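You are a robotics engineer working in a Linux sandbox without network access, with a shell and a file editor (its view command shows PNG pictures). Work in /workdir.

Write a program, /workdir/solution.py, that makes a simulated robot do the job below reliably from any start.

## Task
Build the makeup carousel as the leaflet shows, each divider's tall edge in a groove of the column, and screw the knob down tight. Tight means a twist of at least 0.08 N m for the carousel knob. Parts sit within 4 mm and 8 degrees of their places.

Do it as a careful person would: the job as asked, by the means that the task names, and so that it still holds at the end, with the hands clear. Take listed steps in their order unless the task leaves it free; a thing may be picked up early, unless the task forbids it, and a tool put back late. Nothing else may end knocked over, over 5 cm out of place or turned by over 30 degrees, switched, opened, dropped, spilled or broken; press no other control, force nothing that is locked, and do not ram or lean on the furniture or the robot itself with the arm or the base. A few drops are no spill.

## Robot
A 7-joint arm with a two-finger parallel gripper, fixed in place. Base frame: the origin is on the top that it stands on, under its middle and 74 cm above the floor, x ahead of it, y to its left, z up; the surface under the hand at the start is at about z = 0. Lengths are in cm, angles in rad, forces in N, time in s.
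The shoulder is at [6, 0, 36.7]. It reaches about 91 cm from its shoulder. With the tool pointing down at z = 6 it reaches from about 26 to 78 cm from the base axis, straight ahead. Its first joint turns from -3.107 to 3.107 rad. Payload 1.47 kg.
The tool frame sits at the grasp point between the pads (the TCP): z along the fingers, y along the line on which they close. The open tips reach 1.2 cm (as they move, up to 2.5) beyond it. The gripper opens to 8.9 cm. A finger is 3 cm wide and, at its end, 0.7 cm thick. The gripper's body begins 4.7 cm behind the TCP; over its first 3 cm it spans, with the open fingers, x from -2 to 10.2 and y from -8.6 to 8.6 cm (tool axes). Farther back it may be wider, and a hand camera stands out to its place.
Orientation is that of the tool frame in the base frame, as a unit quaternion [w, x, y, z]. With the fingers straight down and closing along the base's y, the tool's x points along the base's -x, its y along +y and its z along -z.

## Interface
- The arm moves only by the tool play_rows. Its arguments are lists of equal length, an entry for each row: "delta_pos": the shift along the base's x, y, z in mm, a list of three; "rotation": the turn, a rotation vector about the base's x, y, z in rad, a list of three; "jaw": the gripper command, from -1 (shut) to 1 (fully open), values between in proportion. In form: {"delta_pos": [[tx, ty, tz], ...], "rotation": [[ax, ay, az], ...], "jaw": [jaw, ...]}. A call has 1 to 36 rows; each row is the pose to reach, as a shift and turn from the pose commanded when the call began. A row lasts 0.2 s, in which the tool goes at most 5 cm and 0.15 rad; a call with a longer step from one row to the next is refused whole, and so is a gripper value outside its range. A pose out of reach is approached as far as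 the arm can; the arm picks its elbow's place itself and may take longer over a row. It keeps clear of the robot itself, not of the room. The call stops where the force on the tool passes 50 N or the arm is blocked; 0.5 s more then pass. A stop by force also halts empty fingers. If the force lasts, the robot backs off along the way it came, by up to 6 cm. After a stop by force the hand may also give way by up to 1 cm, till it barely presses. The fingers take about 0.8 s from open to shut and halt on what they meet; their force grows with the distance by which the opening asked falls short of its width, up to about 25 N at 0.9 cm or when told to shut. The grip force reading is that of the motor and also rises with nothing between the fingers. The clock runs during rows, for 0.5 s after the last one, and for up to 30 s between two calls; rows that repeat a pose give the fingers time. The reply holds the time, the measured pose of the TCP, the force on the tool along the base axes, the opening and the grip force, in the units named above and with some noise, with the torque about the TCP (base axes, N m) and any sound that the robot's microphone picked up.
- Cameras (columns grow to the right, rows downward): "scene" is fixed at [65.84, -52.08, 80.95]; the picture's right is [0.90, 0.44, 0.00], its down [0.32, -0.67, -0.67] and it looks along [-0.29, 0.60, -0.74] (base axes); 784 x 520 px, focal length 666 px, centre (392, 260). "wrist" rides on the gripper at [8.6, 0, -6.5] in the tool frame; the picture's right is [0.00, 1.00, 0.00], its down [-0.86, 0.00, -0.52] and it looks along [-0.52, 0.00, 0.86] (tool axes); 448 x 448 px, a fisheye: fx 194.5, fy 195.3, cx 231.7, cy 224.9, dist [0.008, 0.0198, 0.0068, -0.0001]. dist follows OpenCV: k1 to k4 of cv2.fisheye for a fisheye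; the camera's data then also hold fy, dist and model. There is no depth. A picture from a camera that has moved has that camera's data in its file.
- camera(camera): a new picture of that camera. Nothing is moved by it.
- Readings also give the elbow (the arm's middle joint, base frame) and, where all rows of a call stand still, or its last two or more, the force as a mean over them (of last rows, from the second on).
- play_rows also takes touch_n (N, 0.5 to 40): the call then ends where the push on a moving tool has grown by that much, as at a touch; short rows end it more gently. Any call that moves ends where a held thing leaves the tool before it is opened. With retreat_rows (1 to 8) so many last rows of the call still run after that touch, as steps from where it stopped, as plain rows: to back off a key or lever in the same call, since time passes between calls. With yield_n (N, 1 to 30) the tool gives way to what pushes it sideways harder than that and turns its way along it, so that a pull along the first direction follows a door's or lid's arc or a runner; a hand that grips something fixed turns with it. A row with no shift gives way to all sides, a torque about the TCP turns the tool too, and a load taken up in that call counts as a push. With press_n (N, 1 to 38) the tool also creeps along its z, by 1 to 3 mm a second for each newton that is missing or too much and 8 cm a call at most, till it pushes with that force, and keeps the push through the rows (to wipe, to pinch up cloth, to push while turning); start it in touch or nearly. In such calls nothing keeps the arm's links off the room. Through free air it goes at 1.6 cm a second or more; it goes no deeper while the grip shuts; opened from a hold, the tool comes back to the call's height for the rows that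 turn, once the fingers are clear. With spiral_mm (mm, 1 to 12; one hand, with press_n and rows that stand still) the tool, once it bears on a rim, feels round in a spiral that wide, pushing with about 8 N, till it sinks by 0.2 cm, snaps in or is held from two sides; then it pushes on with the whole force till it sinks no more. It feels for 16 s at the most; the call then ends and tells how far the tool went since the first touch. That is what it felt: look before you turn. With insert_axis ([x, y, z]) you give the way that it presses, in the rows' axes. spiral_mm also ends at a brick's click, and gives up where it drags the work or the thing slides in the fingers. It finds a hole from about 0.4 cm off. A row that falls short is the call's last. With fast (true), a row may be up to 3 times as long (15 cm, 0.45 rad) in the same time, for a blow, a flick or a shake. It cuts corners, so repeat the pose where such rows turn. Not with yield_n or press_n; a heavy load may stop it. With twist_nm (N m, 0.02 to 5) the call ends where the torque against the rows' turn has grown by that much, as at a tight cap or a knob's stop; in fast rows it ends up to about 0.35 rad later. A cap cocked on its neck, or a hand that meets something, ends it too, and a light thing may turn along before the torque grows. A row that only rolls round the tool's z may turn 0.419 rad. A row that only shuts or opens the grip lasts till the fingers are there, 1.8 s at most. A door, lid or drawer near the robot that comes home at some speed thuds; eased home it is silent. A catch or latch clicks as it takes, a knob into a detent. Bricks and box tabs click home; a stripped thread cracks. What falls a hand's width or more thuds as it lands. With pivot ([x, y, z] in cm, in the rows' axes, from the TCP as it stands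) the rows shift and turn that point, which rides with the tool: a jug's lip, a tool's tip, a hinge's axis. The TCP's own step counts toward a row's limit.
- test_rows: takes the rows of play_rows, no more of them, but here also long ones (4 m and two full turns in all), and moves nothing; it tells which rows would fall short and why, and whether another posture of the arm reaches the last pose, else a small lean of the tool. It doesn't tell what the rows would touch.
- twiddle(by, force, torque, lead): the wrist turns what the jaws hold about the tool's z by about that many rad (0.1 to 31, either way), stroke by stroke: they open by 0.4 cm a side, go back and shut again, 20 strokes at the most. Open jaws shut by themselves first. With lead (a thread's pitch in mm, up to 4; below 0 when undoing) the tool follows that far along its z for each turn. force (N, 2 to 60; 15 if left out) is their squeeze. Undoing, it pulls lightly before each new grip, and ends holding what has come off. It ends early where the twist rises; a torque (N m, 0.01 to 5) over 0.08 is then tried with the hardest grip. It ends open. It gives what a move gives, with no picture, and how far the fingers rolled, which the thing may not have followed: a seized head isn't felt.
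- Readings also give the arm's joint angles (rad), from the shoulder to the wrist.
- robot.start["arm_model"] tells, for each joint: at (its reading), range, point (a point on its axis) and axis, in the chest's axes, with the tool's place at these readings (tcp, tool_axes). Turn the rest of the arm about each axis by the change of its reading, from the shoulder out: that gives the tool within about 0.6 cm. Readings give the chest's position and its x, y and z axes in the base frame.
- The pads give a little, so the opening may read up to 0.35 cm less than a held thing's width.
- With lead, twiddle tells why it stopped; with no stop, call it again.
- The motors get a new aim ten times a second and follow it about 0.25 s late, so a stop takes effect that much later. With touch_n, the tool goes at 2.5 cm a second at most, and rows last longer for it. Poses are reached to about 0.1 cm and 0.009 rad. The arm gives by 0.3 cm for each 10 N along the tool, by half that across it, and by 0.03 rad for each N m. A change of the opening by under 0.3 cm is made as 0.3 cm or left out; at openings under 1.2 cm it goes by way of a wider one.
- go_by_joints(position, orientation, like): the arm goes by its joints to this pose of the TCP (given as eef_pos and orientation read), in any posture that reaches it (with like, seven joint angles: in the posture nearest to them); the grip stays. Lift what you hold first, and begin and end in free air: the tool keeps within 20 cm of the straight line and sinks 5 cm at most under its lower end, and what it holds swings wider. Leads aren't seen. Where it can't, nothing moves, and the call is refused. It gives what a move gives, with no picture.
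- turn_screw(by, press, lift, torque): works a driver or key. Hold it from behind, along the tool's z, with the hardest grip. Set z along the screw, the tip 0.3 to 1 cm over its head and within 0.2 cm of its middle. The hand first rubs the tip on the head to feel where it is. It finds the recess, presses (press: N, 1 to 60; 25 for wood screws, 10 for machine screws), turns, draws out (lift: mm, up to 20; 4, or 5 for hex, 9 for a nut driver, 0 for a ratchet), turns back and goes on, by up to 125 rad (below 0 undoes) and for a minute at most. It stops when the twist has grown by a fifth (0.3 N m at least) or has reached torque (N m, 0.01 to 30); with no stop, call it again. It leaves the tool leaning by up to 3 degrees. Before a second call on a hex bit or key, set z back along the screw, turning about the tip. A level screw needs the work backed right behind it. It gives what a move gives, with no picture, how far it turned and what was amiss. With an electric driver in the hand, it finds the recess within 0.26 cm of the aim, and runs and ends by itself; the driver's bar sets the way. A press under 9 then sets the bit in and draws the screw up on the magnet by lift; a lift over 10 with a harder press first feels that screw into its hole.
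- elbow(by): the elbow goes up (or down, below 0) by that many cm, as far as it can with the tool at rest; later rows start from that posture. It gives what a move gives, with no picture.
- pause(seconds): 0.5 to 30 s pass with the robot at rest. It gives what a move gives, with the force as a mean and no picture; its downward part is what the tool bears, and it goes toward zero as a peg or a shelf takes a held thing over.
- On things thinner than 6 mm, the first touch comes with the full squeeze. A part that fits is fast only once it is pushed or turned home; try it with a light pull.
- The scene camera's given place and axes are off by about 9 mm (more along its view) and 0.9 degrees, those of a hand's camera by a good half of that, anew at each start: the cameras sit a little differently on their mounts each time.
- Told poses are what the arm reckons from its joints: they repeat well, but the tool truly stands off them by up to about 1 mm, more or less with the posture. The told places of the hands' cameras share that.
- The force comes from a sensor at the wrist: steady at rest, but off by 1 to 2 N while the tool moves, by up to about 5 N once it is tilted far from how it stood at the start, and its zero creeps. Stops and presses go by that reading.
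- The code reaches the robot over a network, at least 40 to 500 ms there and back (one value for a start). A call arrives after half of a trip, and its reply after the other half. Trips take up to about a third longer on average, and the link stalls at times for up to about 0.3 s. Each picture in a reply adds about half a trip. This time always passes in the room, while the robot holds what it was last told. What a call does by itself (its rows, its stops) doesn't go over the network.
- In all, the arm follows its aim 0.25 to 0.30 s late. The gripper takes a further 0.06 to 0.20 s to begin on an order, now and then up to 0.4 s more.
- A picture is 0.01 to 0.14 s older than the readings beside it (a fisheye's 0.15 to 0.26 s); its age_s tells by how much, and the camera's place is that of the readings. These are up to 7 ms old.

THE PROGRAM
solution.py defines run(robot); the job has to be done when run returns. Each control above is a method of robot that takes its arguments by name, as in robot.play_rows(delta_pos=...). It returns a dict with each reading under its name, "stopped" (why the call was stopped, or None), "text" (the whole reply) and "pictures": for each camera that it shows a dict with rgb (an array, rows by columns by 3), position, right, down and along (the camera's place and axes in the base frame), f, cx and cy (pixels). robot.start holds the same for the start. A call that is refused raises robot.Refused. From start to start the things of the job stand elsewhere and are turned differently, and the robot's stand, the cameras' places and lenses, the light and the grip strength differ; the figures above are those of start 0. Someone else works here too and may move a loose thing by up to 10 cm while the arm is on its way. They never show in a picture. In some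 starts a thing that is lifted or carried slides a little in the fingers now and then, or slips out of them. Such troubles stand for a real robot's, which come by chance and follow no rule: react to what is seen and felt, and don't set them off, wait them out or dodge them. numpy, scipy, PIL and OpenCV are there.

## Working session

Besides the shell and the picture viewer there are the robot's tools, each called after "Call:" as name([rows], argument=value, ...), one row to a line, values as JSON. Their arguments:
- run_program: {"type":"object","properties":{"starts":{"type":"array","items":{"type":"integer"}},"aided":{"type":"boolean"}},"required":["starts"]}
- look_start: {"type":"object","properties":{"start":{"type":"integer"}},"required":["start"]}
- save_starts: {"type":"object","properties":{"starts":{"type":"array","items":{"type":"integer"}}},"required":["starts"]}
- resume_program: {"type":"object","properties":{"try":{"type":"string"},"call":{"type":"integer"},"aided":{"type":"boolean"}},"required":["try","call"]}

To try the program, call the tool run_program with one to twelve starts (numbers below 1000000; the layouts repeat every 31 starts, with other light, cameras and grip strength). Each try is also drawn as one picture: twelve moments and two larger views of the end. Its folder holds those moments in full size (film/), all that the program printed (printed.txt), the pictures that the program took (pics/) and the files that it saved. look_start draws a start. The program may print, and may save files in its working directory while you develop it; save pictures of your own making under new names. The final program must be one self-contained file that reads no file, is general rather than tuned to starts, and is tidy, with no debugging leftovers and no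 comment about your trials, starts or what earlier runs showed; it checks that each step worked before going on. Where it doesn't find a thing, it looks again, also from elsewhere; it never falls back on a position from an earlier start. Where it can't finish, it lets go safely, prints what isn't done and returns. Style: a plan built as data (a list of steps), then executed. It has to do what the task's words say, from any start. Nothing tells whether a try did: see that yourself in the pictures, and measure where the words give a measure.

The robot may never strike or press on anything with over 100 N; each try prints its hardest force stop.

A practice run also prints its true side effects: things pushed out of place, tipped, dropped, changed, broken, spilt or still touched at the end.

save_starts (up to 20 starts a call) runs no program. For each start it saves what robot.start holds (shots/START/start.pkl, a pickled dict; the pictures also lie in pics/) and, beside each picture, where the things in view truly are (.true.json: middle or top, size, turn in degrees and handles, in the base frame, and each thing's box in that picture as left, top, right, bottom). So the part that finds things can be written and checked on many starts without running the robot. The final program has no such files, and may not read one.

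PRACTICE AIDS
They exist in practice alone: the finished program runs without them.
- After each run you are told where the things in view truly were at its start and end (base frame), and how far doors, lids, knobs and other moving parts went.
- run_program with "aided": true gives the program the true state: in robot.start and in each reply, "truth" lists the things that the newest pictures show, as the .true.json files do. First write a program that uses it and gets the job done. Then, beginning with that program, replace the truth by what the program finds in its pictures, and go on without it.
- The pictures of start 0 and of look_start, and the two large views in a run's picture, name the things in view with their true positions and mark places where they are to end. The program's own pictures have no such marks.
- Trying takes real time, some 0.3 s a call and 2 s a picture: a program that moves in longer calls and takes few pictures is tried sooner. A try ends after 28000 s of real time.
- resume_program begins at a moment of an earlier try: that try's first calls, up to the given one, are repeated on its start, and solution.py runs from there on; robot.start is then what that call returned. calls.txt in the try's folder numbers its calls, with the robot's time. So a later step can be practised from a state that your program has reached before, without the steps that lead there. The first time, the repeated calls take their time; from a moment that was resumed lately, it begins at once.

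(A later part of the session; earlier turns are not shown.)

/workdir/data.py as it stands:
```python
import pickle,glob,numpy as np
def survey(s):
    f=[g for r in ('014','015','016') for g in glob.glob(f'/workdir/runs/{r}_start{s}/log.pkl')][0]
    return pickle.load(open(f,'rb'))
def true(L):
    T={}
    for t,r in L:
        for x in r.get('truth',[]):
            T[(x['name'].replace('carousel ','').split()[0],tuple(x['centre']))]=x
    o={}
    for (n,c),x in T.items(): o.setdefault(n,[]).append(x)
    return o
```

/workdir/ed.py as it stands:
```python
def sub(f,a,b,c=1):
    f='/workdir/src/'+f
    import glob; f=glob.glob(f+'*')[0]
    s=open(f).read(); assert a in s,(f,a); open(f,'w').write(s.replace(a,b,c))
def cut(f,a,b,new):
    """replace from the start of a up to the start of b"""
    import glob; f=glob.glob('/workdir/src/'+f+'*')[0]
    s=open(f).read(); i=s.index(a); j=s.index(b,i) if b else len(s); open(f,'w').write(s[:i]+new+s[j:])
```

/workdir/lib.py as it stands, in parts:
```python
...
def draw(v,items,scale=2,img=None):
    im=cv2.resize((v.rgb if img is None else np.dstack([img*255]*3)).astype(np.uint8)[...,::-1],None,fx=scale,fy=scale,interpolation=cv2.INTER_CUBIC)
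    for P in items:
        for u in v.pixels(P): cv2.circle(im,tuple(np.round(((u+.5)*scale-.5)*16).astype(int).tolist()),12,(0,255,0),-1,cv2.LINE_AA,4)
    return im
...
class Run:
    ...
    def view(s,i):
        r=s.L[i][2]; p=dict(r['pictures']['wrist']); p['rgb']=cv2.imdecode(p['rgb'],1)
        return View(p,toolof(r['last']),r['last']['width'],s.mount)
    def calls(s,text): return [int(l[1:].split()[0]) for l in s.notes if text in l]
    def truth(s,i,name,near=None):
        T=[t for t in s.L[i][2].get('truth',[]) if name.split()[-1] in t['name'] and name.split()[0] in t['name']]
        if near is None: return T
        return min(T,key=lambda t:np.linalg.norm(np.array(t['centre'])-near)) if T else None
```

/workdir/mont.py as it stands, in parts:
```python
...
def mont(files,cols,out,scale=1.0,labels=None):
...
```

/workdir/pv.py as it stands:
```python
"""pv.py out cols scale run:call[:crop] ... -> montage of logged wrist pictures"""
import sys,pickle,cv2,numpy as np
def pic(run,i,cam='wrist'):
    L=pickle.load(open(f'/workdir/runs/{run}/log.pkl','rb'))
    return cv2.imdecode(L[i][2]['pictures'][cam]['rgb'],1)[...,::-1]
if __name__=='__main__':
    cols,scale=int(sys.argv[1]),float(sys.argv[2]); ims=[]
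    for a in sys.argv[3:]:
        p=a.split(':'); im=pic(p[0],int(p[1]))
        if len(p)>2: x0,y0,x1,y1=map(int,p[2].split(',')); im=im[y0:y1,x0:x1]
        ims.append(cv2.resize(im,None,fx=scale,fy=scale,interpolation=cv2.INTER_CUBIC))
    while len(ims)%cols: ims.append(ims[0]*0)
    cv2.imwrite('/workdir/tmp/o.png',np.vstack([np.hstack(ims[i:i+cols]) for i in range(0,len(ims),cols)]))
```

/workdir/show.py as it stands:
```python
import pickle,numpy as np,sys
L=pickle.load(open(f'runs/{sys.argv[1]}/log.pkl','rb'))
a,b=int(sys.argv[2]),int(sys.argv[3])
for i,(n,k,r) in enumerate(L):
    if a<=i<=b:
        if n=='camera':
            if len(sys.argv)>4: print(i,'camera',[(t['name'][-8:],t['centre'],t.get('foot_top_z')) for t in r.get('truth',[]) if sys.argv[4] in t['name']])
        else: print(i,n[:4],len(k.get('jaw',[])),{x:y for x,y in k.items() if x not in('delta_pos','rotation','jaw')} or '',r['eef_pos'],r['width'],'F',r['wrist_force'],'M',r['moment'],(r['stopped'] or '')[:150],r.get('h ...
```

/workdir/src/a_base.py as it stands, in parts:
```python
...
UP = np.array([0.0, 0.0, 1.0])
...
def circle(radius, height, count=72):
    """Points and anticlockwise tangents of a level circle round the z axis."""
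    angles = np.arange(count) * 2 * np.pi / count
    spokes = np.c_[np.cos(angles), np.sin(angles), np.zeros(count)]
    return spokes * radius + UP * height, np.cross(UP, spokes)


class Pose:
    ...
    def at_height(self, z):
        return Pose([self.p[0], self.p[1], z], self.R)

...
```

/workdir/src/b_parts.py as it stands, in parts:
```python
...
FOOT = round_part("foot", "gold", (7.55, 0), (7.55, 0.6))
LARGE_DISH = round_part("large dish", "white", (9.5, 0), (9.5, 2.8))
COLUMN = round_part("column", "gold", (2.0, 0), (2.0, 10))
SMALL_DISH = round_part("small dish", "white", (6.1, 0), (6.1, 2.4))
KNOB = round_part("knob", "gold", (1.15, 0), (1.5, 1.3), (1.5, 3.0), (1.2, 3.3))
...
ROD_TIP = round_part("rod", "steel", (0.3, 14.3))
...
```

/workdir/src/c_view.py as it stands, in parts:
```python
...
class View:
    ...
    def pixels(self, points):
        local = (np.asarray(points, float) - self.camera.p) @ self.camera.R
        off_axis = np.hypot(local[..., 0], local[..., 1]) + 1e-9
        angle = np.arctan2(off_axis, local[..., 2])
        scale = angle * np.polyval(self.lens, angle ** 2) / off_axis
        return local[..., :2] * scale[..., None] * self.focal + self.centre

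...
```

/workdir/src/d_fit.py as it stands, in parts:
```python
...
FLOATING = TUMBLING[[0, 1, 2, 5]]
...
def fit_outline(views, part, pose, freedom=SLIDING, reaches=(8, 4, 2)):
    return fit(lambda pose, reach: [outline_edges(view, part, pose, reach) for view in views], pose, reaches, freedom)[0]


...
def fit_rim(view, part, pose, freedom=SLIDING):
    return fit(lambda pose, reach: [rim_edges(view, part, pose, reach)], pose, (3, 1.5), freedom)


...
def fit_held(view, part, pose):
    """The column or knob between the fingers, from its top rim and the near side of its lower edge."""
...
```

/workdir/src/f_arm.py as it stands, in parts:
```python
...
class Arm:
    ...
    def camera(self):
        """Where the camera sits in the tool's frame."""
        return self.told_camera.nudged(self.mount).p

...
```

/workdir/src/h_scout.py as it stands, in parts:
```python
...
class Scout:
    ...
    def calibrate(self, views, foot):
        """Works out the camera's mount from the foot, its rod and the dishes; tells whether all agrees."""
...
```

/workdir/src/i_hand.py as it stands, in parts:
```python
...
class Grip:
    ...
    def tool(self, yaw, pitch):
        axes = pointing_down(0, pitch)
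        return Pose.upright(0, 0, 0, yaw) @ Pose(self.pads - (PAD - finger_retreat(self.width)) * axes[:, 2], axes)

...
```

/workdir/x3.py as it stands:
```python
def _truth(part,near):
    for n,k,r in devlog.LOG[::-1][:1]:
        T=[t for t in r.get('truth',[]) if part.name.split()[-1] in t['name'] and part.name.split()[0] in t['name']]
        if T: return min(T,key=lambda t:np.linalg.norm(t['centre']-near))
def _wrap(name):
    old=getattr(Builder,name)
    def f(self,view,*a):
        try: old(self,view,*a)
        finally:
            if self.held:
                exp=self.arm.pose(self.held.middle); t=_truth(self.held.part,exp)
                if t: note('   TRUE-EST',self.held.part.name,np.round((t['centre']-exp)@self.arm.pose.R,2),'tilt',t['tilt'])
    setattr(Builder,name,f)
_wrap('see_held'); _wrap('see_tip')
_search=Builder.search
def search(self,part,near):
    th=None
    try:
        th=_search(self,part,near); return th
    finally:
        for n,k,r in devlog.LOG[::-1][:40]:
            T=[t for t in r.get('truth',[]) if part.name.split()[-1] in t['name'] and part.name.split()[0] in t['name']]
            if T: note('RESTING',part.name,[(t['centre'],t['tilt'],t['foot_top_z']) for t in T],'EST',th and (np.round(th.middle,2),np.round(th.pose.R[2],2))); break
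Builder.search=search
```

```bash
cd /workdir
cat > nt.sh <<'E'
#!/bin/bash
# nt.sh run from to : notes between call numbers
awk -v a=$2 -v b=$3 '{n=substr($1,2)+0} n>=a && n<=b' /workdir/runs/$1/notes.txt | grep -v "   tip\|   exact\|draw out 0" | sed 's/ t[0-9]* p[0-9]*\]/]/; s/np.float32//g; s/  */ /g' | cut -c1-${4:-170}
E
chmod +x nt.sh; ./nt.sh 022_start8 36 175
```

```text
[42] rough [ 0.148 -0.106 0.574 0.011 0.01 -0.009] 0.9178403755868545
[51] fine [ 0.36 -0.361 0.622 0.009 0.005 -0.009] 0.9192913385826772 [57.04 2.03 0. ]
[52] straighten 20.1
[62] stock [('large dish', [24.5, 15.3, 1.4]), ('column', [29.3, 33.7, 5.0]), ('divider', [69.0, 15.9, 5.4]), ('divider', [78.9, 16.5, 5.4]), ('divider', [74.0, 16.2, 5.4
[62] STEP put the large dish over the rod
[62] grasp large dish 2.93 (0, -9.35, 1.7) 0.0 True False twist -0.02
[64] straighten 2.7
[68] examine large dish [-0.04 0.09 0. ] 0.95
[72] hover [ 0.02 -0.15 0. ] 0.92
[74] gripped 0.49 [ 0.02 -0. -0.02]
[75] draw out 1.5 0.0
[79] carousel foot [-0.03 -0.02 0. ] 0.86 0.88
[79] held large dish [ 0.14 -9.35 3.52] [0.16 0. 0.44]
[79] TRUE-EST large dish [ 0.04 0.02 -0.35] tilt 1
[82] held large dish [ 0.08 -9.35 3.49] [-0.06 0. -0.03]
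[82] TRUE-EST large dish [-0.02 -0. -0.27] tilt 1
[85] entry [0. 0. 0.] 12.97
[87] load 1.76 [-0.9 -0.2 1.8]
[91] seat 1.29 [-1.8 -2.4 8.9]
[97] confirm large dish [-0.05 -0.16 0.18] 0.85
[97] STEP put the column over the rod
[97] grasp column 2.87 (0, 0, 8.1) 0.0 True False twist -0.3
[101] examine column [0.11 0.06 0. ] 0.9
[105] hover [ 0.07 0.01 -0. ] 0.75
[107] gripped 3.97 [ 0.04 -0.03 0.06]
[109] pictured [0.04 0.01 0.24] 0.88 [ 0. 0. -0.]
[109] bias [0.04 0.01 0.24]
[113] carousel large dish [0.18 0.03 0.16] 1.0 0.95
[113] pictured [0.02 0.01 0.22] 0.9 [-0.1 -0.3 -0. ]
[113] held column [-0. -0. 9.45] [0. 0. 0.]
[113] TRUE-EST column [-0.09 0.07 -0.01] tilt 0
[116] pictured [-0.03 0.02 0.23] 1.0 [-0.1 -0.4 -0. ]
[116] held column [-0. -0. 9.45] [0. 0. 0.]
[116] TRUE-EST column [-0.01 0.05 0.01] tilt 0
[119] entry [0. 0. 0.] 12.97
[121] load 2.85 [-2.8 -0.7 2.2]
[124] load 2.84 [-0.7 0. 1.4]
[125] seat 2.84 [-0.7 0. 1.4]
[131] confirm column [0. 0. 0.6] 0.57
[140] matches [((0.46), [57.2, 1.5, 7.4], (0.99)), ((0.45), [57.2, 1.9, 7.6], (1.0)), ((0.44), [57.1, 2.0, 7.6], (1.0))]
[149] matches [((0.7), [57.0, 1.9, 7.7], (1.0)), ((0.7), [57.1, 1.9, 7.7], (1.0)), ((0.7), [57.1, 1.9, 7.7], (1.0))]
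[149] RESTING column [([57.0, 2.0, 7.8], 1, [2.8, 12.9])] EST (array([57.05, 1.93, 7.66]), array([ 0. , -0.03, 1. ]))
[149] TROUBLE the column does not sit in its place
[151] STEP put the column over the rod
[151] grasp column -2.05 (0, 0, 8.1) 0.0 False False twist 0.03
[155] examine column [ 0.04 -0.04 -0. ] 0.55
[159] hover [-0.02 0.1 0. ] 0.67
[161] gripped 4.0 [-0. 0. 0.03]
[162] spot [28. 24.6 9.4] 13.0 0.0
[166] put down [28.02 24.58 -0.08] [ 0.001 -0.005 1. ]
[168] grasp column 2.89 (0, 0, 8.1) 0.0 True False twist 0.3
[170] straighten 0.7
[174] examine column [ 0.05 -0.09 -0. ] 0.89
```

```bash
cd /workdir && grep -n "STEP set the knob" runs/022_start9/notes.txt | head -1; ./nt.sh 022_start9 270 340; ./nt.sh 022_start9 440 560 | grep -v "entry\|caught" | head -30
```

```text
124:[258 t458 p42] STEP set the knob on the rod
[270] pictured [-0.49 -0. 0.67] 0.88 [-0. -0. -0.]
[270] bias [-0.49 -0. 0.67]
[274] carousel small dish [ 0.02 0.01 -0.26] 1.0 0.9
[274] pictured [-0.07 0. 0.31] 0.93 [-0. -0. -0.]
[274] held knob [0.78 0. 3.25] [ 0.42 0. -0.36]
[274] TRUE-EST knob [-0.54 -0.01 0.39] tilt 0
[277] pictured [-0.5 0.02 0.67] 1.0 [-0. -0. -0.]
[277] held knob [0.78 0. 3.25] [0. 0. 0.]
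[277] TRUE-EST knob [-0.58 -0.02 0.34] tilt 0
[280] entry [0. 0. 0.] 14.55
[282] caught [False, False]
[293] entry [0.18 0. 0. ] 14.55
[295] caught [False, False]
[303] entry [0.09 0.16 0. ] 14.53
[305] caught [False, False]
[313] entry [-0.09 0.16 0. ] 14.53
[315] caught [False, False]
[324] entry [-0.18 0. 0. ] 14.54
[326] caught [False, False]
[333] entry [-0.09 -0.16 0. ] 14.53
[335] caught [False, False]
[338] pictured [-0.48 0.06 0.62] 0.92 [-0. 0. -0.]
[338] held knob [0.78 0. 3.25] [0. 0. 0.]
[338] TRUE-EST knob [-0.48 0.07 0.36] tilt 0
[466] TROUBLE the knob does not go onto the rod
[467] STEP set the knob on the rod
[470] carousel small dish [-0. -0.01 -0.25] 0.98 0.89
[470] pictured [-0.45 0.04 0.58] 0.91 [-0. -0. -0.]
[470] held knob [0.78 0. 3.25] [0. 0. 0.]
[470] TRUE-EST knob [-0.48 0.01 0.33] tilt 0
[473] pictured [-0.48 0.03 0.57] 1.0 [-0. -0. -0.]
[473] held knob [0.78 0. 3.25] [0. 0. 0.]
[473] TRUE-EST knob [-0.6 0.02 0.26] tilt 0
[534] pictured [-0.44 0.02 0.54] 0.93 [-0. -0. -0.]
[534] held knob [0.78 0. 3.25] [0. 0. 0.]
[534] TRUE-EST knob [-0.48 -0. 0.31] tilt 1
```

```bash
cd /workdir && python show.py 022_start8 84 97 large | cut -c1-150; cat > t.py <<'E'
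from lib import *
R=Run('022_start8'); print(R.truth(97,'large dish'),R.truth(131,'large dish'))
ims=[draw(R.view(97),[],1)[40:340,60:380],draw(R.view(131),[],1)[40:340,60:380]]
for run in ('022_start9','021_start2'):
    R=Run(run); I=[i for i in R.calls('pictured') if abs(R.L[i][2]['last']['width']-2.96)<.2][:3]
    for i in I:
        v=R.view(i); nominal=Pose(v.tool([0,0,1.35])-2.3*UP)
        P,share=fit_held(v,KNOB,nominal); print(run,i,np.round((P.p-nominal.p)@v.tool.R,2),share)
        u=v.pixels(nominal([0,0,2])).astype(int)
        im=draw(v,[P(circle(1.2,3.3,24)[0]),P(circle(1.15,0,24)[0])],4)
        ims.append(im[4*(u[1]-40):4*(u[1]+35),4*(u[0]-40):4*(u[0]+40)])
mont(ims,4,'tmp/m.png',1)
E
python t.py
```

```text
84 play 2  [56.29, -7.29, 18.5] 0.49 F [-0.2, 0.0, -1.3] M [-0.18, -0.03, -0.01]  
85 play 17 {'touch_n': 3.5} [56.25, -7.33, 16.5] 0.49 F [0.4, -0.2, -1.5] M [-0.15, 0.06, -0.01]  
86 play 30 {'touch_n': 6} [56.3, -7.38, 5.1] 0.49 F [-0.7, -0.4, 0.4] M [0.07, -0.19, 0.02] stopped in row 30: the force on the tool changed by as muc
87 play 1  [56.25, -7.35, 5.2] 0.49 F [-1.1, -0.2, 0.5] M [0.09, -0.17, 0.1]  
88 play 1  [56.25, -7.35, 5.2] 0.49 F [-1.2, -0.3, 0.2] M [0.12, -0.2, 0.1]  
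89 play 2 {'touch_n': 6} [56.3, -7.38, 4.95] 0.51 F [-1.8, -2.2, 5.3] M [0.43, 0.04, 0.2]  
90 play 1 {'touch_n': 6} [56.33, -7.44, 4.75] 0.57 F [-2.2, -2.2, 7.6] M [0.43, 0.21, 0.23]  
91 play 1 {'touch_n': 6} [56.35, -7.44, 4.62] 0.57 F [-2.0, -2.4, 7.6] M [0.49, 0.21, 0.24]  
92 play 1  [56.36, -7.44, 4.96] 2.4 F [0.0, -0.1, 0.3] M [0.01, 0.01, 0.0]  
93 play 7  [56.26, -7.33, 9.22] 2.4 F [-0.2, -0.5, 0.3] M [0.06, -0.04, -0.01]  
94 play 1  [56.27, -7.33, 9.21] 8.88 F [-0.3, -0.3, 0.4] M [0.04, -0.05, 0.0]  
95 play 11  [57.03, 1.99, 17.11] 8.88 F [0.1, -0.4, 0.1] M [0.06, 0.0, -0.01]  
96 play 1  [57.02, 1.99, 17.1] 8.88 F [0.2, -0.3, 0.5] M [0.04, 0.01, -0.01]  
97 camera [('sel dish', [56.9, 1.9, 3.6], [0.5, 6.6])]
[{'name': 'large carousel dish', 'centre': [56.9, 1.9, 3.6], 'size': [19.3, 19.3, 2.8], 'yaw': 164.0, 'tilt': 7, 'foot_top_z': [0.5, 6.6]}] [{'name': 'large carousel dish', 'centre': [57.0, 1.9, 3.6], 'size': [19.3, 19.3, 2.8], 'yaw': 164.0, 'tilt': 7, 'foot_top_z': [0.5, 6.6]}]
022_start9 270 [-0.49 -0.01  0.65] 0.8888888888888888
022_start9 274 [-0.09 -0.    0.31] 0.9333333333333333
022_start9 277 [-0.09  0.02  0.3 ] 1.0
021_start2 277 [-0.29  0.04  0.62] 0.8688524590163934
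021_start2 281 [0.05 0.04 0.71] 0.9090909090909091
021_start2 284 [-0.01  0.03  0.73] 0.9818181818181818
```

View /workdir/tmp/m.png

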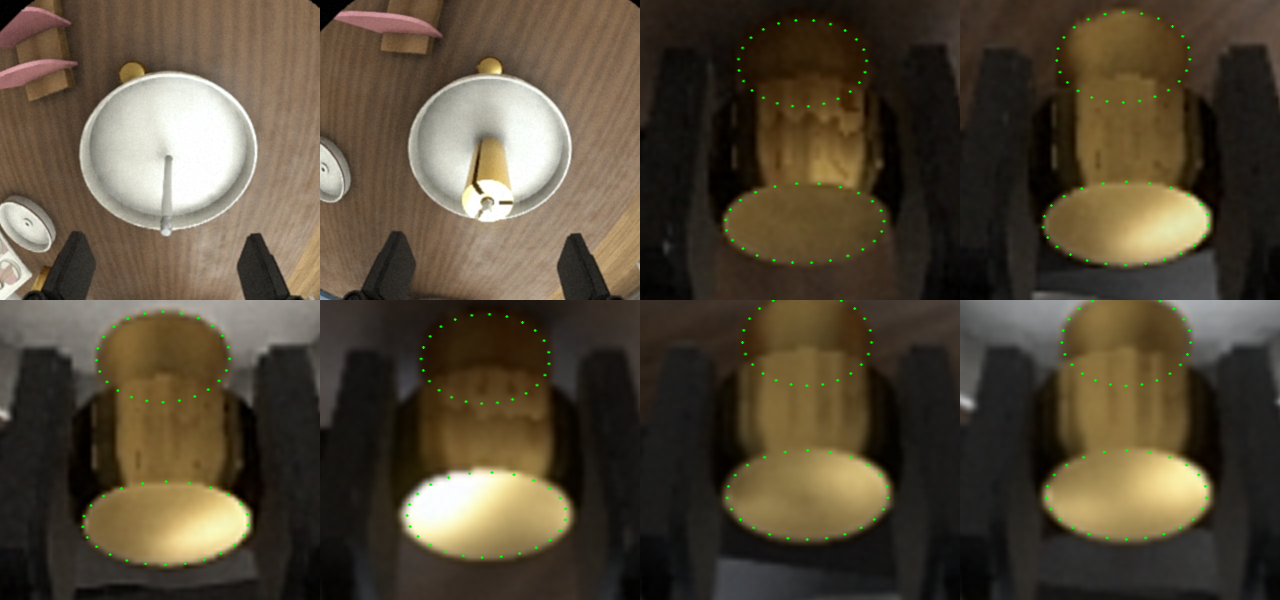

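```bash
cd /workdir && ./nt.sh 022_start9 560 700 | grep -B3 -A6 "True, True" | head -14; echo ---28; grep -n -B12 -A14 "did not go down" runs/022_start28/notes.txt | sed 's/^[0-9]*[-:]//' | grep -v "tip\|pictured\|TRUE\|carousel\|held" | cut -c1-120; echo ---30; grep -B5 "did not go down" runs/022_start30/notes.txt | cut -c1-120;  grep -A14 "TROUBLE it slipped" runs/022_start30/notes.txt | sed 's/np.float32//g'| cut -c1-230; grep -A40 "STEP set the knob" runs/022_start30/notes.txt | grep "grasp\|TROUBLE" | cut -c1-120; echo ---21; ./nt.sh 022_start21 205 262 230
```

```text
[647] entry [ 0.11 -0.34 0. ] 14.47
[649] caught [False, False]
[660] entry [ 0.29 -0.21 0. ] 14.35
[662] caught [True, True]
[663] seat 14.41 [ 0.6 -0.6 1.3]
[669] confirm knob [ 0. 0. -1.7] -0.07
---28
[85 t190 p19] draw out 0.0 0.0
[99 t216 p21] entry [0. 0. 0.] 12.99
[101 t219 p21]    load 13.04 [ 2.  -0.4  0.1]
[102 t220 p21] seat 13.03 [ 1.5 -0.3  0.4]
[102 t220 p21] TROUBLE the column did not go down to its seat
[103 t222 p21] STEP put the column over the rod
[119 t247 p23] entry [0. 0. 0.] 13.05
[121 t255 p23]    load 2.17 [2.1 1.2 0.8]
[124 t259 p23]    load 2.17 [ 0.1 -0.2  1.4]
[125 t260 p23] seat 2.17 [-0.2 -0.1  1.3]
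[131 t269 p24] confirm column [ 0.    0.   -0.33] 0.75
---30
[99 t210 p21] entry [0. 0. 0.] 12.99
[101 t213 p21]    load 11.35 [-2.4  0.5  0. ]
[104 t216 p21]    load 11.26 [-0.4  0.2  0. ]
[107 t219 p21]    load 11.22 [0.2 0.2 0.1]
[108 t219 p21] seat 11.22 [ 0.1  0.  -0.1]
[108 t219 p21] TROUBLE the column did not go down to its seat
--
[115 t228 p23]    TRUE-EST column [ 0.32 -0.06 -0.33] tilt 4
[120 t236 p23] entry [0. 0. 0.] 13.02
[122 t239 p23]    load 11.56 [-0.7 -0.4 -0.3]
[125 t241 p23]    load 11.52 [-0.8  0.   0. ]
[126 t242 p23] seat 11.52 [-1.  -0.4 -0.2]
[126 t242 p23] TROUBLE the column did not go down to its seat
[273 t508 p41] TROUBLE it slipped out of the fingers
[285 t531 p44] matches [((0.88), [42.2, -26.2, 5.4], (1.0)), ((0.82), [41.9, -26.3, 5.5], (-0.14)), ((0.82), [42.2, -26.1, 5.6], (1.0))]
[294 t549 p47] matches [((0.88), [42.2, -26.1, 5.4], (1.0)), ((0.87), [42.2, -26.1, 5.4], (1.0)), ((0.87), [42.2, -26.1, 5.4], (1.0))]
[294 t549 p47] RESTING divider [([32.7, 8.4, 7.0], 0, [2.2, 11.8]), ([39.9, 3.5, 7.0], 0, [2.2, 11.8]), ([42.0, -26.1, 5.4], 0, [0.6, 10.2])] EST (array([ 42.2, -26.1,   5.4]), array([0., 0., 1.]))
[294 t549 p47] STEP put the third divider in a groove
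[294 t549 p47] grasp divider 2.57 (-3.6, 0, 7.0) 0.0 True False twist 1.32
[298 t557 p48] examine divider [-0.24 -0.09  0.  ] 0.94
[302 t562 p49] hover [0.01 0.13 0.  ] 0.73
[304 t567 p49] gripped 0.4 [-0.02 -0.03 -0.03]
[305 t569 p49] draw out 0.0 0.0
[309 t586 p50] carousel large dish [-0.03 -0.08 -0.16] 1.0 0.67
[309 t586 p50]    tip [0.04 0.08 0.  ] 0.94
[309 t586 p50]    column [0.03 0.13 2.2 ] 0.8 0.98
[313 t590 p51] tip [ 0.   -0.06 -0.4 ]
[313 t590 p51]    TRUE-EST divider [ 0.05  0.   -0.36] tilt 0
[367 t680 p57] grasp knob -1.06 (0, 0, 2.3) 0.0 True False twist -0.93
[376 t699 p59] TROUBLE the fingers met something on the way to the knob
[378 t702 p59] grasp knob -0.98 (0, 0, 2.3) 0.0 True False twist 1.99
[388 t725 p61] TROUBLE the fingers met something on the way to the knob
[390 t729 p61] grasp knob -0.82 (0, 0, 2.3) 0.16 True False twist 2.86
---21
[206] entry 0 10.43 False
[207] down 5.62
[208] pushed 1.03
[210] seat 1.13
[216] confirm divider [ 0.26 -0. -0.45] 0.85
[216] STEP put the third divider in a groove
[216] grasp divider -4.16 (0, -4.1, 4.0) 0.47 False False twist -0.21
[220] examine divider [ 0.14 -0. 0. ] 0.85
[224] hover [0.06 0.04 0. ] 0.89
[226] gripped 8.25 [0.05 0.02 0.13]
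[227] spot [38.8 3.2 4.5] 12.6 0.47
[231] put down [4.263e+01 4.950e+00 2.000e-02] [-0.005 0.004 1. ]
[233] grasp divider 2.87 (-3.6, 0, 7.0) 0.0 True False twist 0.37
[235] straighten 20.1
[239] examine divider [0.4 0.96 0. ] 0.34
[248] matches [((0.97), [36.5, 7.9, 0.0], (0.03)), ((0.97), [36.5, 7.9, 0.0], (0.04)), ((0.97), [36.5, 7.9, 0.0], (0.03))]
[257] matches [((0.97), [36.6, 7.9, -0.0], (0.02)), ((0.97), [36.5, 7.9, -0.0], (0.01)), ((0.97), [36.5, 7.9, -0.0], (0.01))]
[257] RESTING divider [([47.8, -8.1, 7.0], 0, [2.2, 11.8]), ([52.6, -15.5, 7.0], 0, [2.2, 11.8]), ([36.5, 7.9, 0.2], 90, [0.0, 0.4])] EST (array([ 3.655e+01, 7.900e+00, -2.000e-02]), array([0.02, 1. , 0.02]))
[257] TROUBLE the divider was no longer where it had been
[259] STEP put the third divider in a groove
[259] TROUBLE there is no way to take the divider
[261] STEP put the third divider in a groove
[261] TROUBLE there is no way to take the divider
```

```bash
cd /workdir && ./nt.sh 022_start30 88 126 | grep "pictured\|bias\|TRUE\|held"; ./nt.sh 022_start28 84 120 | grep "pictured\|bias\|TRUE\|held\|grasp"; python show.py 022_start30 99 107 | cut -c1-120;  python show.py 022_start30 373 376 | cut -c1-120; python show.py 022_start30 385 388 | cut -c1-120; python show.py 022_start21 225 234 | cut -c1-130; python pv.py 4 0.8 022_start30:375 022_start30:387 022_start21:224 022_start21:239
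```

```text
[94] pictured [ 0. -0. 0.66] 0.9 [ 0.1 1.2 -0. ]
[94] held column [-0. 0.05 9.96] [-0.05 0.05 0.44]
[94] TRUE-EST column [ 0.37 -0.08 -0.29] tilt 2
[97] pictured [ 0.01 -0.11 0.25] 0.95 [0.1 0.5 0. ]
[97] held column [-0. 0.05 9.96] [0. 0. 0.]
[97] TRUE-EST column [ 0.36 -0.05 -0.3 ] tilt 3
[112] pictured [-0.03 -0.04 0.4 ] 0.89 [-0.1 2.7 -0. ]
[112] held column [-0. 0.05 9.96] [0. 0. 0.]
[112] TRUE-EST column [ 0.36 -0.06 -0.37] tilt 4
[115] pictured [-0.06 -0.07 0.41] 0.9 [ 0.1 2. -0. ]
[115] held column [-0. 0.05 9.96] [0. 0. 0.]
[115] TRUE-EST column [ 0.32 -0.06 -0.33] tilt 4
[84] pictured [ 0.01 -0.04 0.25] 0.96 [ 0.2 -0. -0. ]
[84] bias [ 0.01 -0.04 0.25]
[88] pictured [ 0.02 -0.05 0.24] 1.0 [ 0.2 -0.1 0. ]
[88] held column [-0.05 0. 9.45] [0. 0. 0.]
[88] TRUE-EST column [ 0.02 -0.05 0.02] tilt 0
[91] pictured [ 0.01 -0.07 0.19] 1.0 [ 0.2 -0.1 -0. ]
[91] held column [-0.05 0. 9.45] [0. 0. 0.]
[91] TRUE-EST column [-0.05 -0.09 -0.01] tilt 0
[106] pictured [ 0.01 -0.05 0.22] 0.91 [ 0.2 -0.3 -0. ]
[106] held column [-0.05 0. 9.45] [0. 0. 0.]
[106] TRUE-EST column [ 0. -0.08 0.02] tilt 0
[109] pictured [-0.04 -0.06 0.22] 0.98 [ 0.1 -0.5 -0. ]
[109] held column [-0.05 0. 9.45] [0. 0. 0.]
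[109] TRUE-EST column [ 0.04 -0.04 -0.04] tilt 0
99 play 17 {'touch_n': 3.5} [37.84, 8.03, 22.95] 3.96 F [0.2, -0.1, -1.3] M [0.01, 0.03, 0.01]  
100 play 29 {'touch_n': 6} [37.79, 8.0, 21.28] 3.96 F [-0.3, 0.1, -0.9] M [-0.01, 0.06, 0.01] stopped in row 6: the forc
101 play 1  [37.8, 7.99, 21.31] 3.96 F [-2.6, 0.5, -1.0] M [-0.02, 0.06, 0.01]  
102 play 1  [37.81, 8.0, 21.37] 3.96 F [-0.6, 0.3, -1.2] M [-0.02, 0.08, 0.01]  
103 play 25 {'touch_n': 6} [37.77, 7.99, 21.22] 3.96 F [-1.0, 0.2, -0.5] M [-0.04, -0.01, 0.01] stopped in row 2: the fo
104 play 1  [37.77, 7.99, 21.22] 3.96 F [-0.6, 0.2, -1.0] M [-0.03, -0.02, 0.01]  
105 play 1  [37.77, 7.99, 21.22] 3.96 F [-0.6, 0.2, -0.9] M [-0.04, -0.01, 0.01]  
106 play 24 {'touch_n': 6} [37.77, 7.98, 21.18] 3.96 F [-0.5, 0.0, -0.4] M [-0.03, 0.01, 0.01] stopped in row 2: the for
107 play 1  [37.77, 7.98, 21.18] 3.96 F [0.0, 0.2, -0.9] M [-0.03, 0.03, 0.0]  
373 play 21 {'touch_n': 5} [45.86, 19.42, 7.86] 5.4 F [0.3, 0.3, -0.6] M [-0.04, 0.04, 0.01]  
374 play 1  [45.88, 19.42, 7.87] 5.4 F [0.5, 0.2, -0.6] M [-0.03, 0.07, 0.01]  
376 play 11 {'touch_n': 4} [45.89, 19.55, 5.8] 5.36 F [1.0, 1.2, -0.5] M [-0.06, 0.06, 0.01] stopped in row 8: the force
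385 play 21 {'touch_n': 5} [45.88, 19.45, 7.9] 5.36 F [0.0, 0.1, -0.7] M [-0.01, 0.0, 0.02]  
386 play 1  [45.85, 19.44, 7.9] 5.36 F [0.3, 0.1, -0.6] M [-0.02, 0.05, 0.01]  
388 play 11 {'touch_n': 4} [45.83, 19.47, 6.11] 5.36 F [0.6, 0.3, 0.2] M [-0.06, 0.1, 0.01] stopped in row 7: the force 
225 play 25 {'touch_n': 4} [81.84, -11.56, 5.09] 8.87 F [-0.7, 0.2, 1.6] M [0.01, -0.07, 0.01]  
226 play 1  [81.82, -11.54, 5.11] 8.25 F [-1.0, 0.3, 2.6] M [-0.02, -0.04, 0.01]  
227 play 6  [81.73, -11.57, 7.19] 8.25 F [-0.7, 0.2, -0.3] M [-0.03, -0.06, -0.01]  
228 play 36  [39.9, 2.83, 21.4] 8.25 F [-0.6, -0.1, -0.4] M [0.01, -0.06, 0.05]  
229 play 3  [38.88, 3.23, 21.38] 8.25 F [-0.6, 0.1, -0.2] M [-0.01, -0.06, 0.04]  
230 play 28 {'touch_n': 5} [38.83, 3.16, 7.44] 8.25 F [-0.4, 0.1, 0.0] M [0.0, -0.02, 0.02]  
231 play 24 {'touch_n': 2.5} [38.88, 3.23, 4.51] 8.25 F [-0.7, 0.2, 0.5] M [0.0, -0.03, 0.02] stopped in row 22: the force on the 
232 play 1  [38.88, 3.23, 4.5] 8.87 F [-0.4, 0.2, 0.2] M [-0.01, -0.03, 0.02]  
233 play 7  [38.86, 3.21, 9.46] 8.87 F [-0.3, 0.1, 0.1] M [0.0, -0.01, 0.01]  
234 play 1  [38.88, 3.2, 9.44] 2.17 F [-0.6, 0.1, 0.1] M [-0.01, -0.06, 0.03]  
```

View /workdir/tmp/o.png

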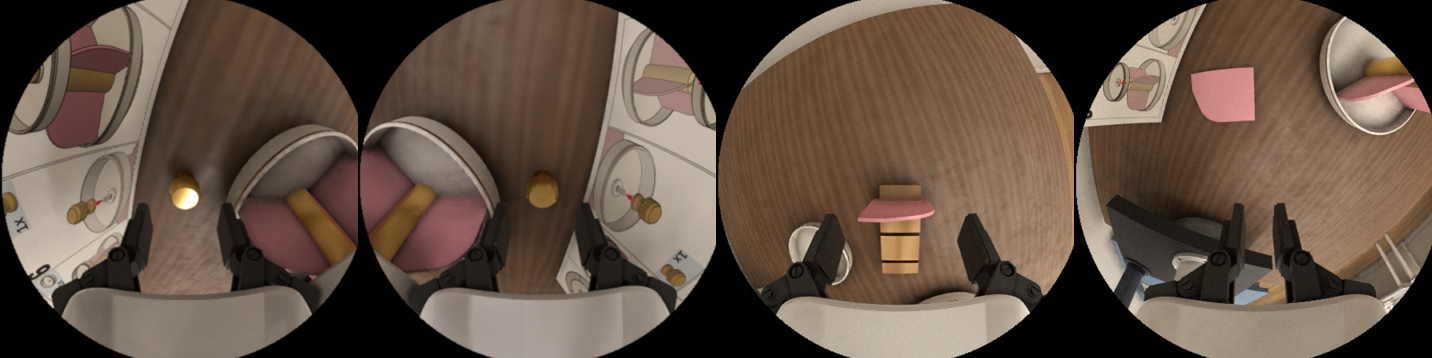

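```bash
cd /workdir && cat > solution.py <<'E'
import numpy as np
def run(robot):
    def show(t,r): print(t,r['time_s'],r['eef_pos'],r['orientation'],r['wrist_force'],r['moment'],r['width'],(r['stopped'] or '')[:90])
    show('start',robot.start)
    n=20
    for k in range(2):
        r=robot.play_rows(delta_pos=[[0,0,0]]*n,rotation=[[0,0,0]]*n,jaw=[-1]*n,press_n=10,yield_n=2,insert_axis=[0,0,-1]); show('press',r)
    print(r['text'][-300:])
    r=robot.camera(camera='wrist'); print([(t['name'],t['centre'],t['tilt']) for t in r['truth'] if 'col' in t['name'] or 'large' in t['name']])
E
cat > t.py <<'E'
from lib import *
import lib
def note(*a): pass
for H,Rr in ((0.6,7.55),(0.8,7.55),(0.6,7.62),(0.8,7.6)):
    out=[]
    FOOT.height=H; FOOT.radius=Rr
    for run in ('021_start2','021_start3','021_start11','022_start4','022_start6','022_start28'):
        R=Run(run); n=R.calls('fine [')[-1]
        I=[i for i in range(1,n+1) if R.L[i][0]=='camera']; V=[R.view(i) for i in I[-8:]]
        l=[x for x in R.notes if 'fine [' in x][-1]; f=Pose(np.array(l.split('[')[-1].split(']')[0].split(),float))
        m,(f,tip),share=calibrate(V,[(FOOT,f,V[3:]),(ROD_TIP,f,V[5:])],R.mount,(2,1.5,1.5),1.0)
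        R.mount=m; b=[]
        for i in R.calls('] carousel large')[:1]+R.calls('] carousel small')[-1:]:
            v=R.view(i); part,z=(LARGE_DISH,1.8) if not b else (SMALL_DISH,12.2)
            p,s=fit_rim(v,part,fit_outline([v],part,f.at_height(z)),FLOATING[:3]); b.append(p.p[2]-z)
        i=R.calls('bias [')[0]; v=R.view(i); nom=Pose(v.tool([0,0,1.29])-8.1*UP); p,s=fit_held(v,COLUMN,nom)
        out.append([share,*b,*((p.p-nom.p)@v.tool.R)[[0,2]]])
    print(H,Rr,np.round(np.mean(out,0),3),np.round(np.std(out,0),3))
E
python t.py
```

```text
0.6 7.55 [ 0.892 -0.147 -0.216  0.034  0.237] [0.015 0.037 0.043 0.054 0.06 ]
0.8 7.55 [ 0.899  0.044 -0.021  0.034  0.043] [0.011 0.038 0.043 0.054 0.06 ]
0.6 7.62 [ 0.891 -0.081 -0.149  0.034  0.171] [0.022 0.028 0.047 0.055 0.054]
0.8 7.6 [ 0.891  0.094  0.025  0.035 -0.003] [0.018 0.028 0.041 0.055 0.053]
```

Call:
resume_program(try="022_start30", call=126, aided=true)

```text
start 30: the program ran to its end; ended at 252 s after 3 calls; force stops 0; side effects: mc column is still touched; picture: runs/023_start30/film.png
truly, at the start (base frame, cm): carousel foot middle [37.7, 8.0, 7.1], turned 160.0 degrees; large carousel dish middle [15.8, 21.8, 1.4], turned 134.0 degrees; grooved column middle [33.7, 39.3, 5.0], turned 57.0 degrees; carousel divider middle [35.9, -18.1, 5.4], turned -141.0 degrees; carousel divider middle [39.1, -22.0, 5.4], turned -141.0 degrees; carousel divider middle [42.2, -25.9, 5.4], turned -141.0 degrees; small carousel dish middle [56.3, -9.6, 1.2], turned 66.0 degrees; carousel knob middle [45.8, 19.4, 1.7], turned -81.0 degrees; leaflet middle [58.6, 27.5, 13.3], turned -45.0 degrees
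truly, at the end (base frame, cm): carousel foot middle [37.7, 8.0, 7.1], turned 160.0 degrees; large carousel dish middle [37.7, 7.9, 3.2], turned 58.0 degrees; grooved column middle [37.8, 8.0, 7.2], turned -117.0 degrees; carousel divider middle [35.9, -18.1, 5.4], turned -141.0 degrees; carousel divider middle [39.1, -22.0, 5.4], turned -141.0 degrees; carousel divider middle [42.2, -25.9, 5.4], turned -141.0 degrees; small carousel dish middle [56.3, -9.6, 1.2], turned 66.0 degrees; carousel knob middle [45.8, 19.4, 1.7], turned -81.0 degrees; leaflet middle [58.6, 27.5, 13.3], turned -45.0 degrees; slotted block middle [39.1, -22.0, 1.1], turned -51.0 degrees
start 242.2 [37.83, 8.06, 21.47] [0.005, 0.993, 0.119, -0.013] [-0.8, -0.5, -1.3] [0.04, -0.04, 0.01] 3.96 
press 246.8 [37.49, 7.91, 16.84] [0.002, 0.993, 0.119, -0.011] [-3.0, -0.1, 0.7] [0.05, 0.06, 0.01] 3.96 
press 251.4 [37.43, 7.91, 11.86] [0.002, 0.993, 0.119, -0.004] [0.3, 0.3, 5.3] [0.04, 0.12, 0.0] 3.96 
 0.12, 0.0]
width: 3.96
grasp_force: 20.8
joint angles: [0.213, 0.016, 0.033, 2.766, -0.009, 0.368, 0.017]
elbow: [11.5, 1.41, 65.89]
joints allow a turn about the tool's z of: [2.967, -2.967]
chest position: [-0.0, -0.01, 36.69]
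chest axes: [[1.0, 0.0, 0.0001], [0.0, 1.0, 0.0], [-0.0001, 0.0, 1.0]]
[('large carousel dish', [37.7, 7.9, 3.2], 0), ('grooved column', [37.8, 8.0, 7.2], 0)]
```

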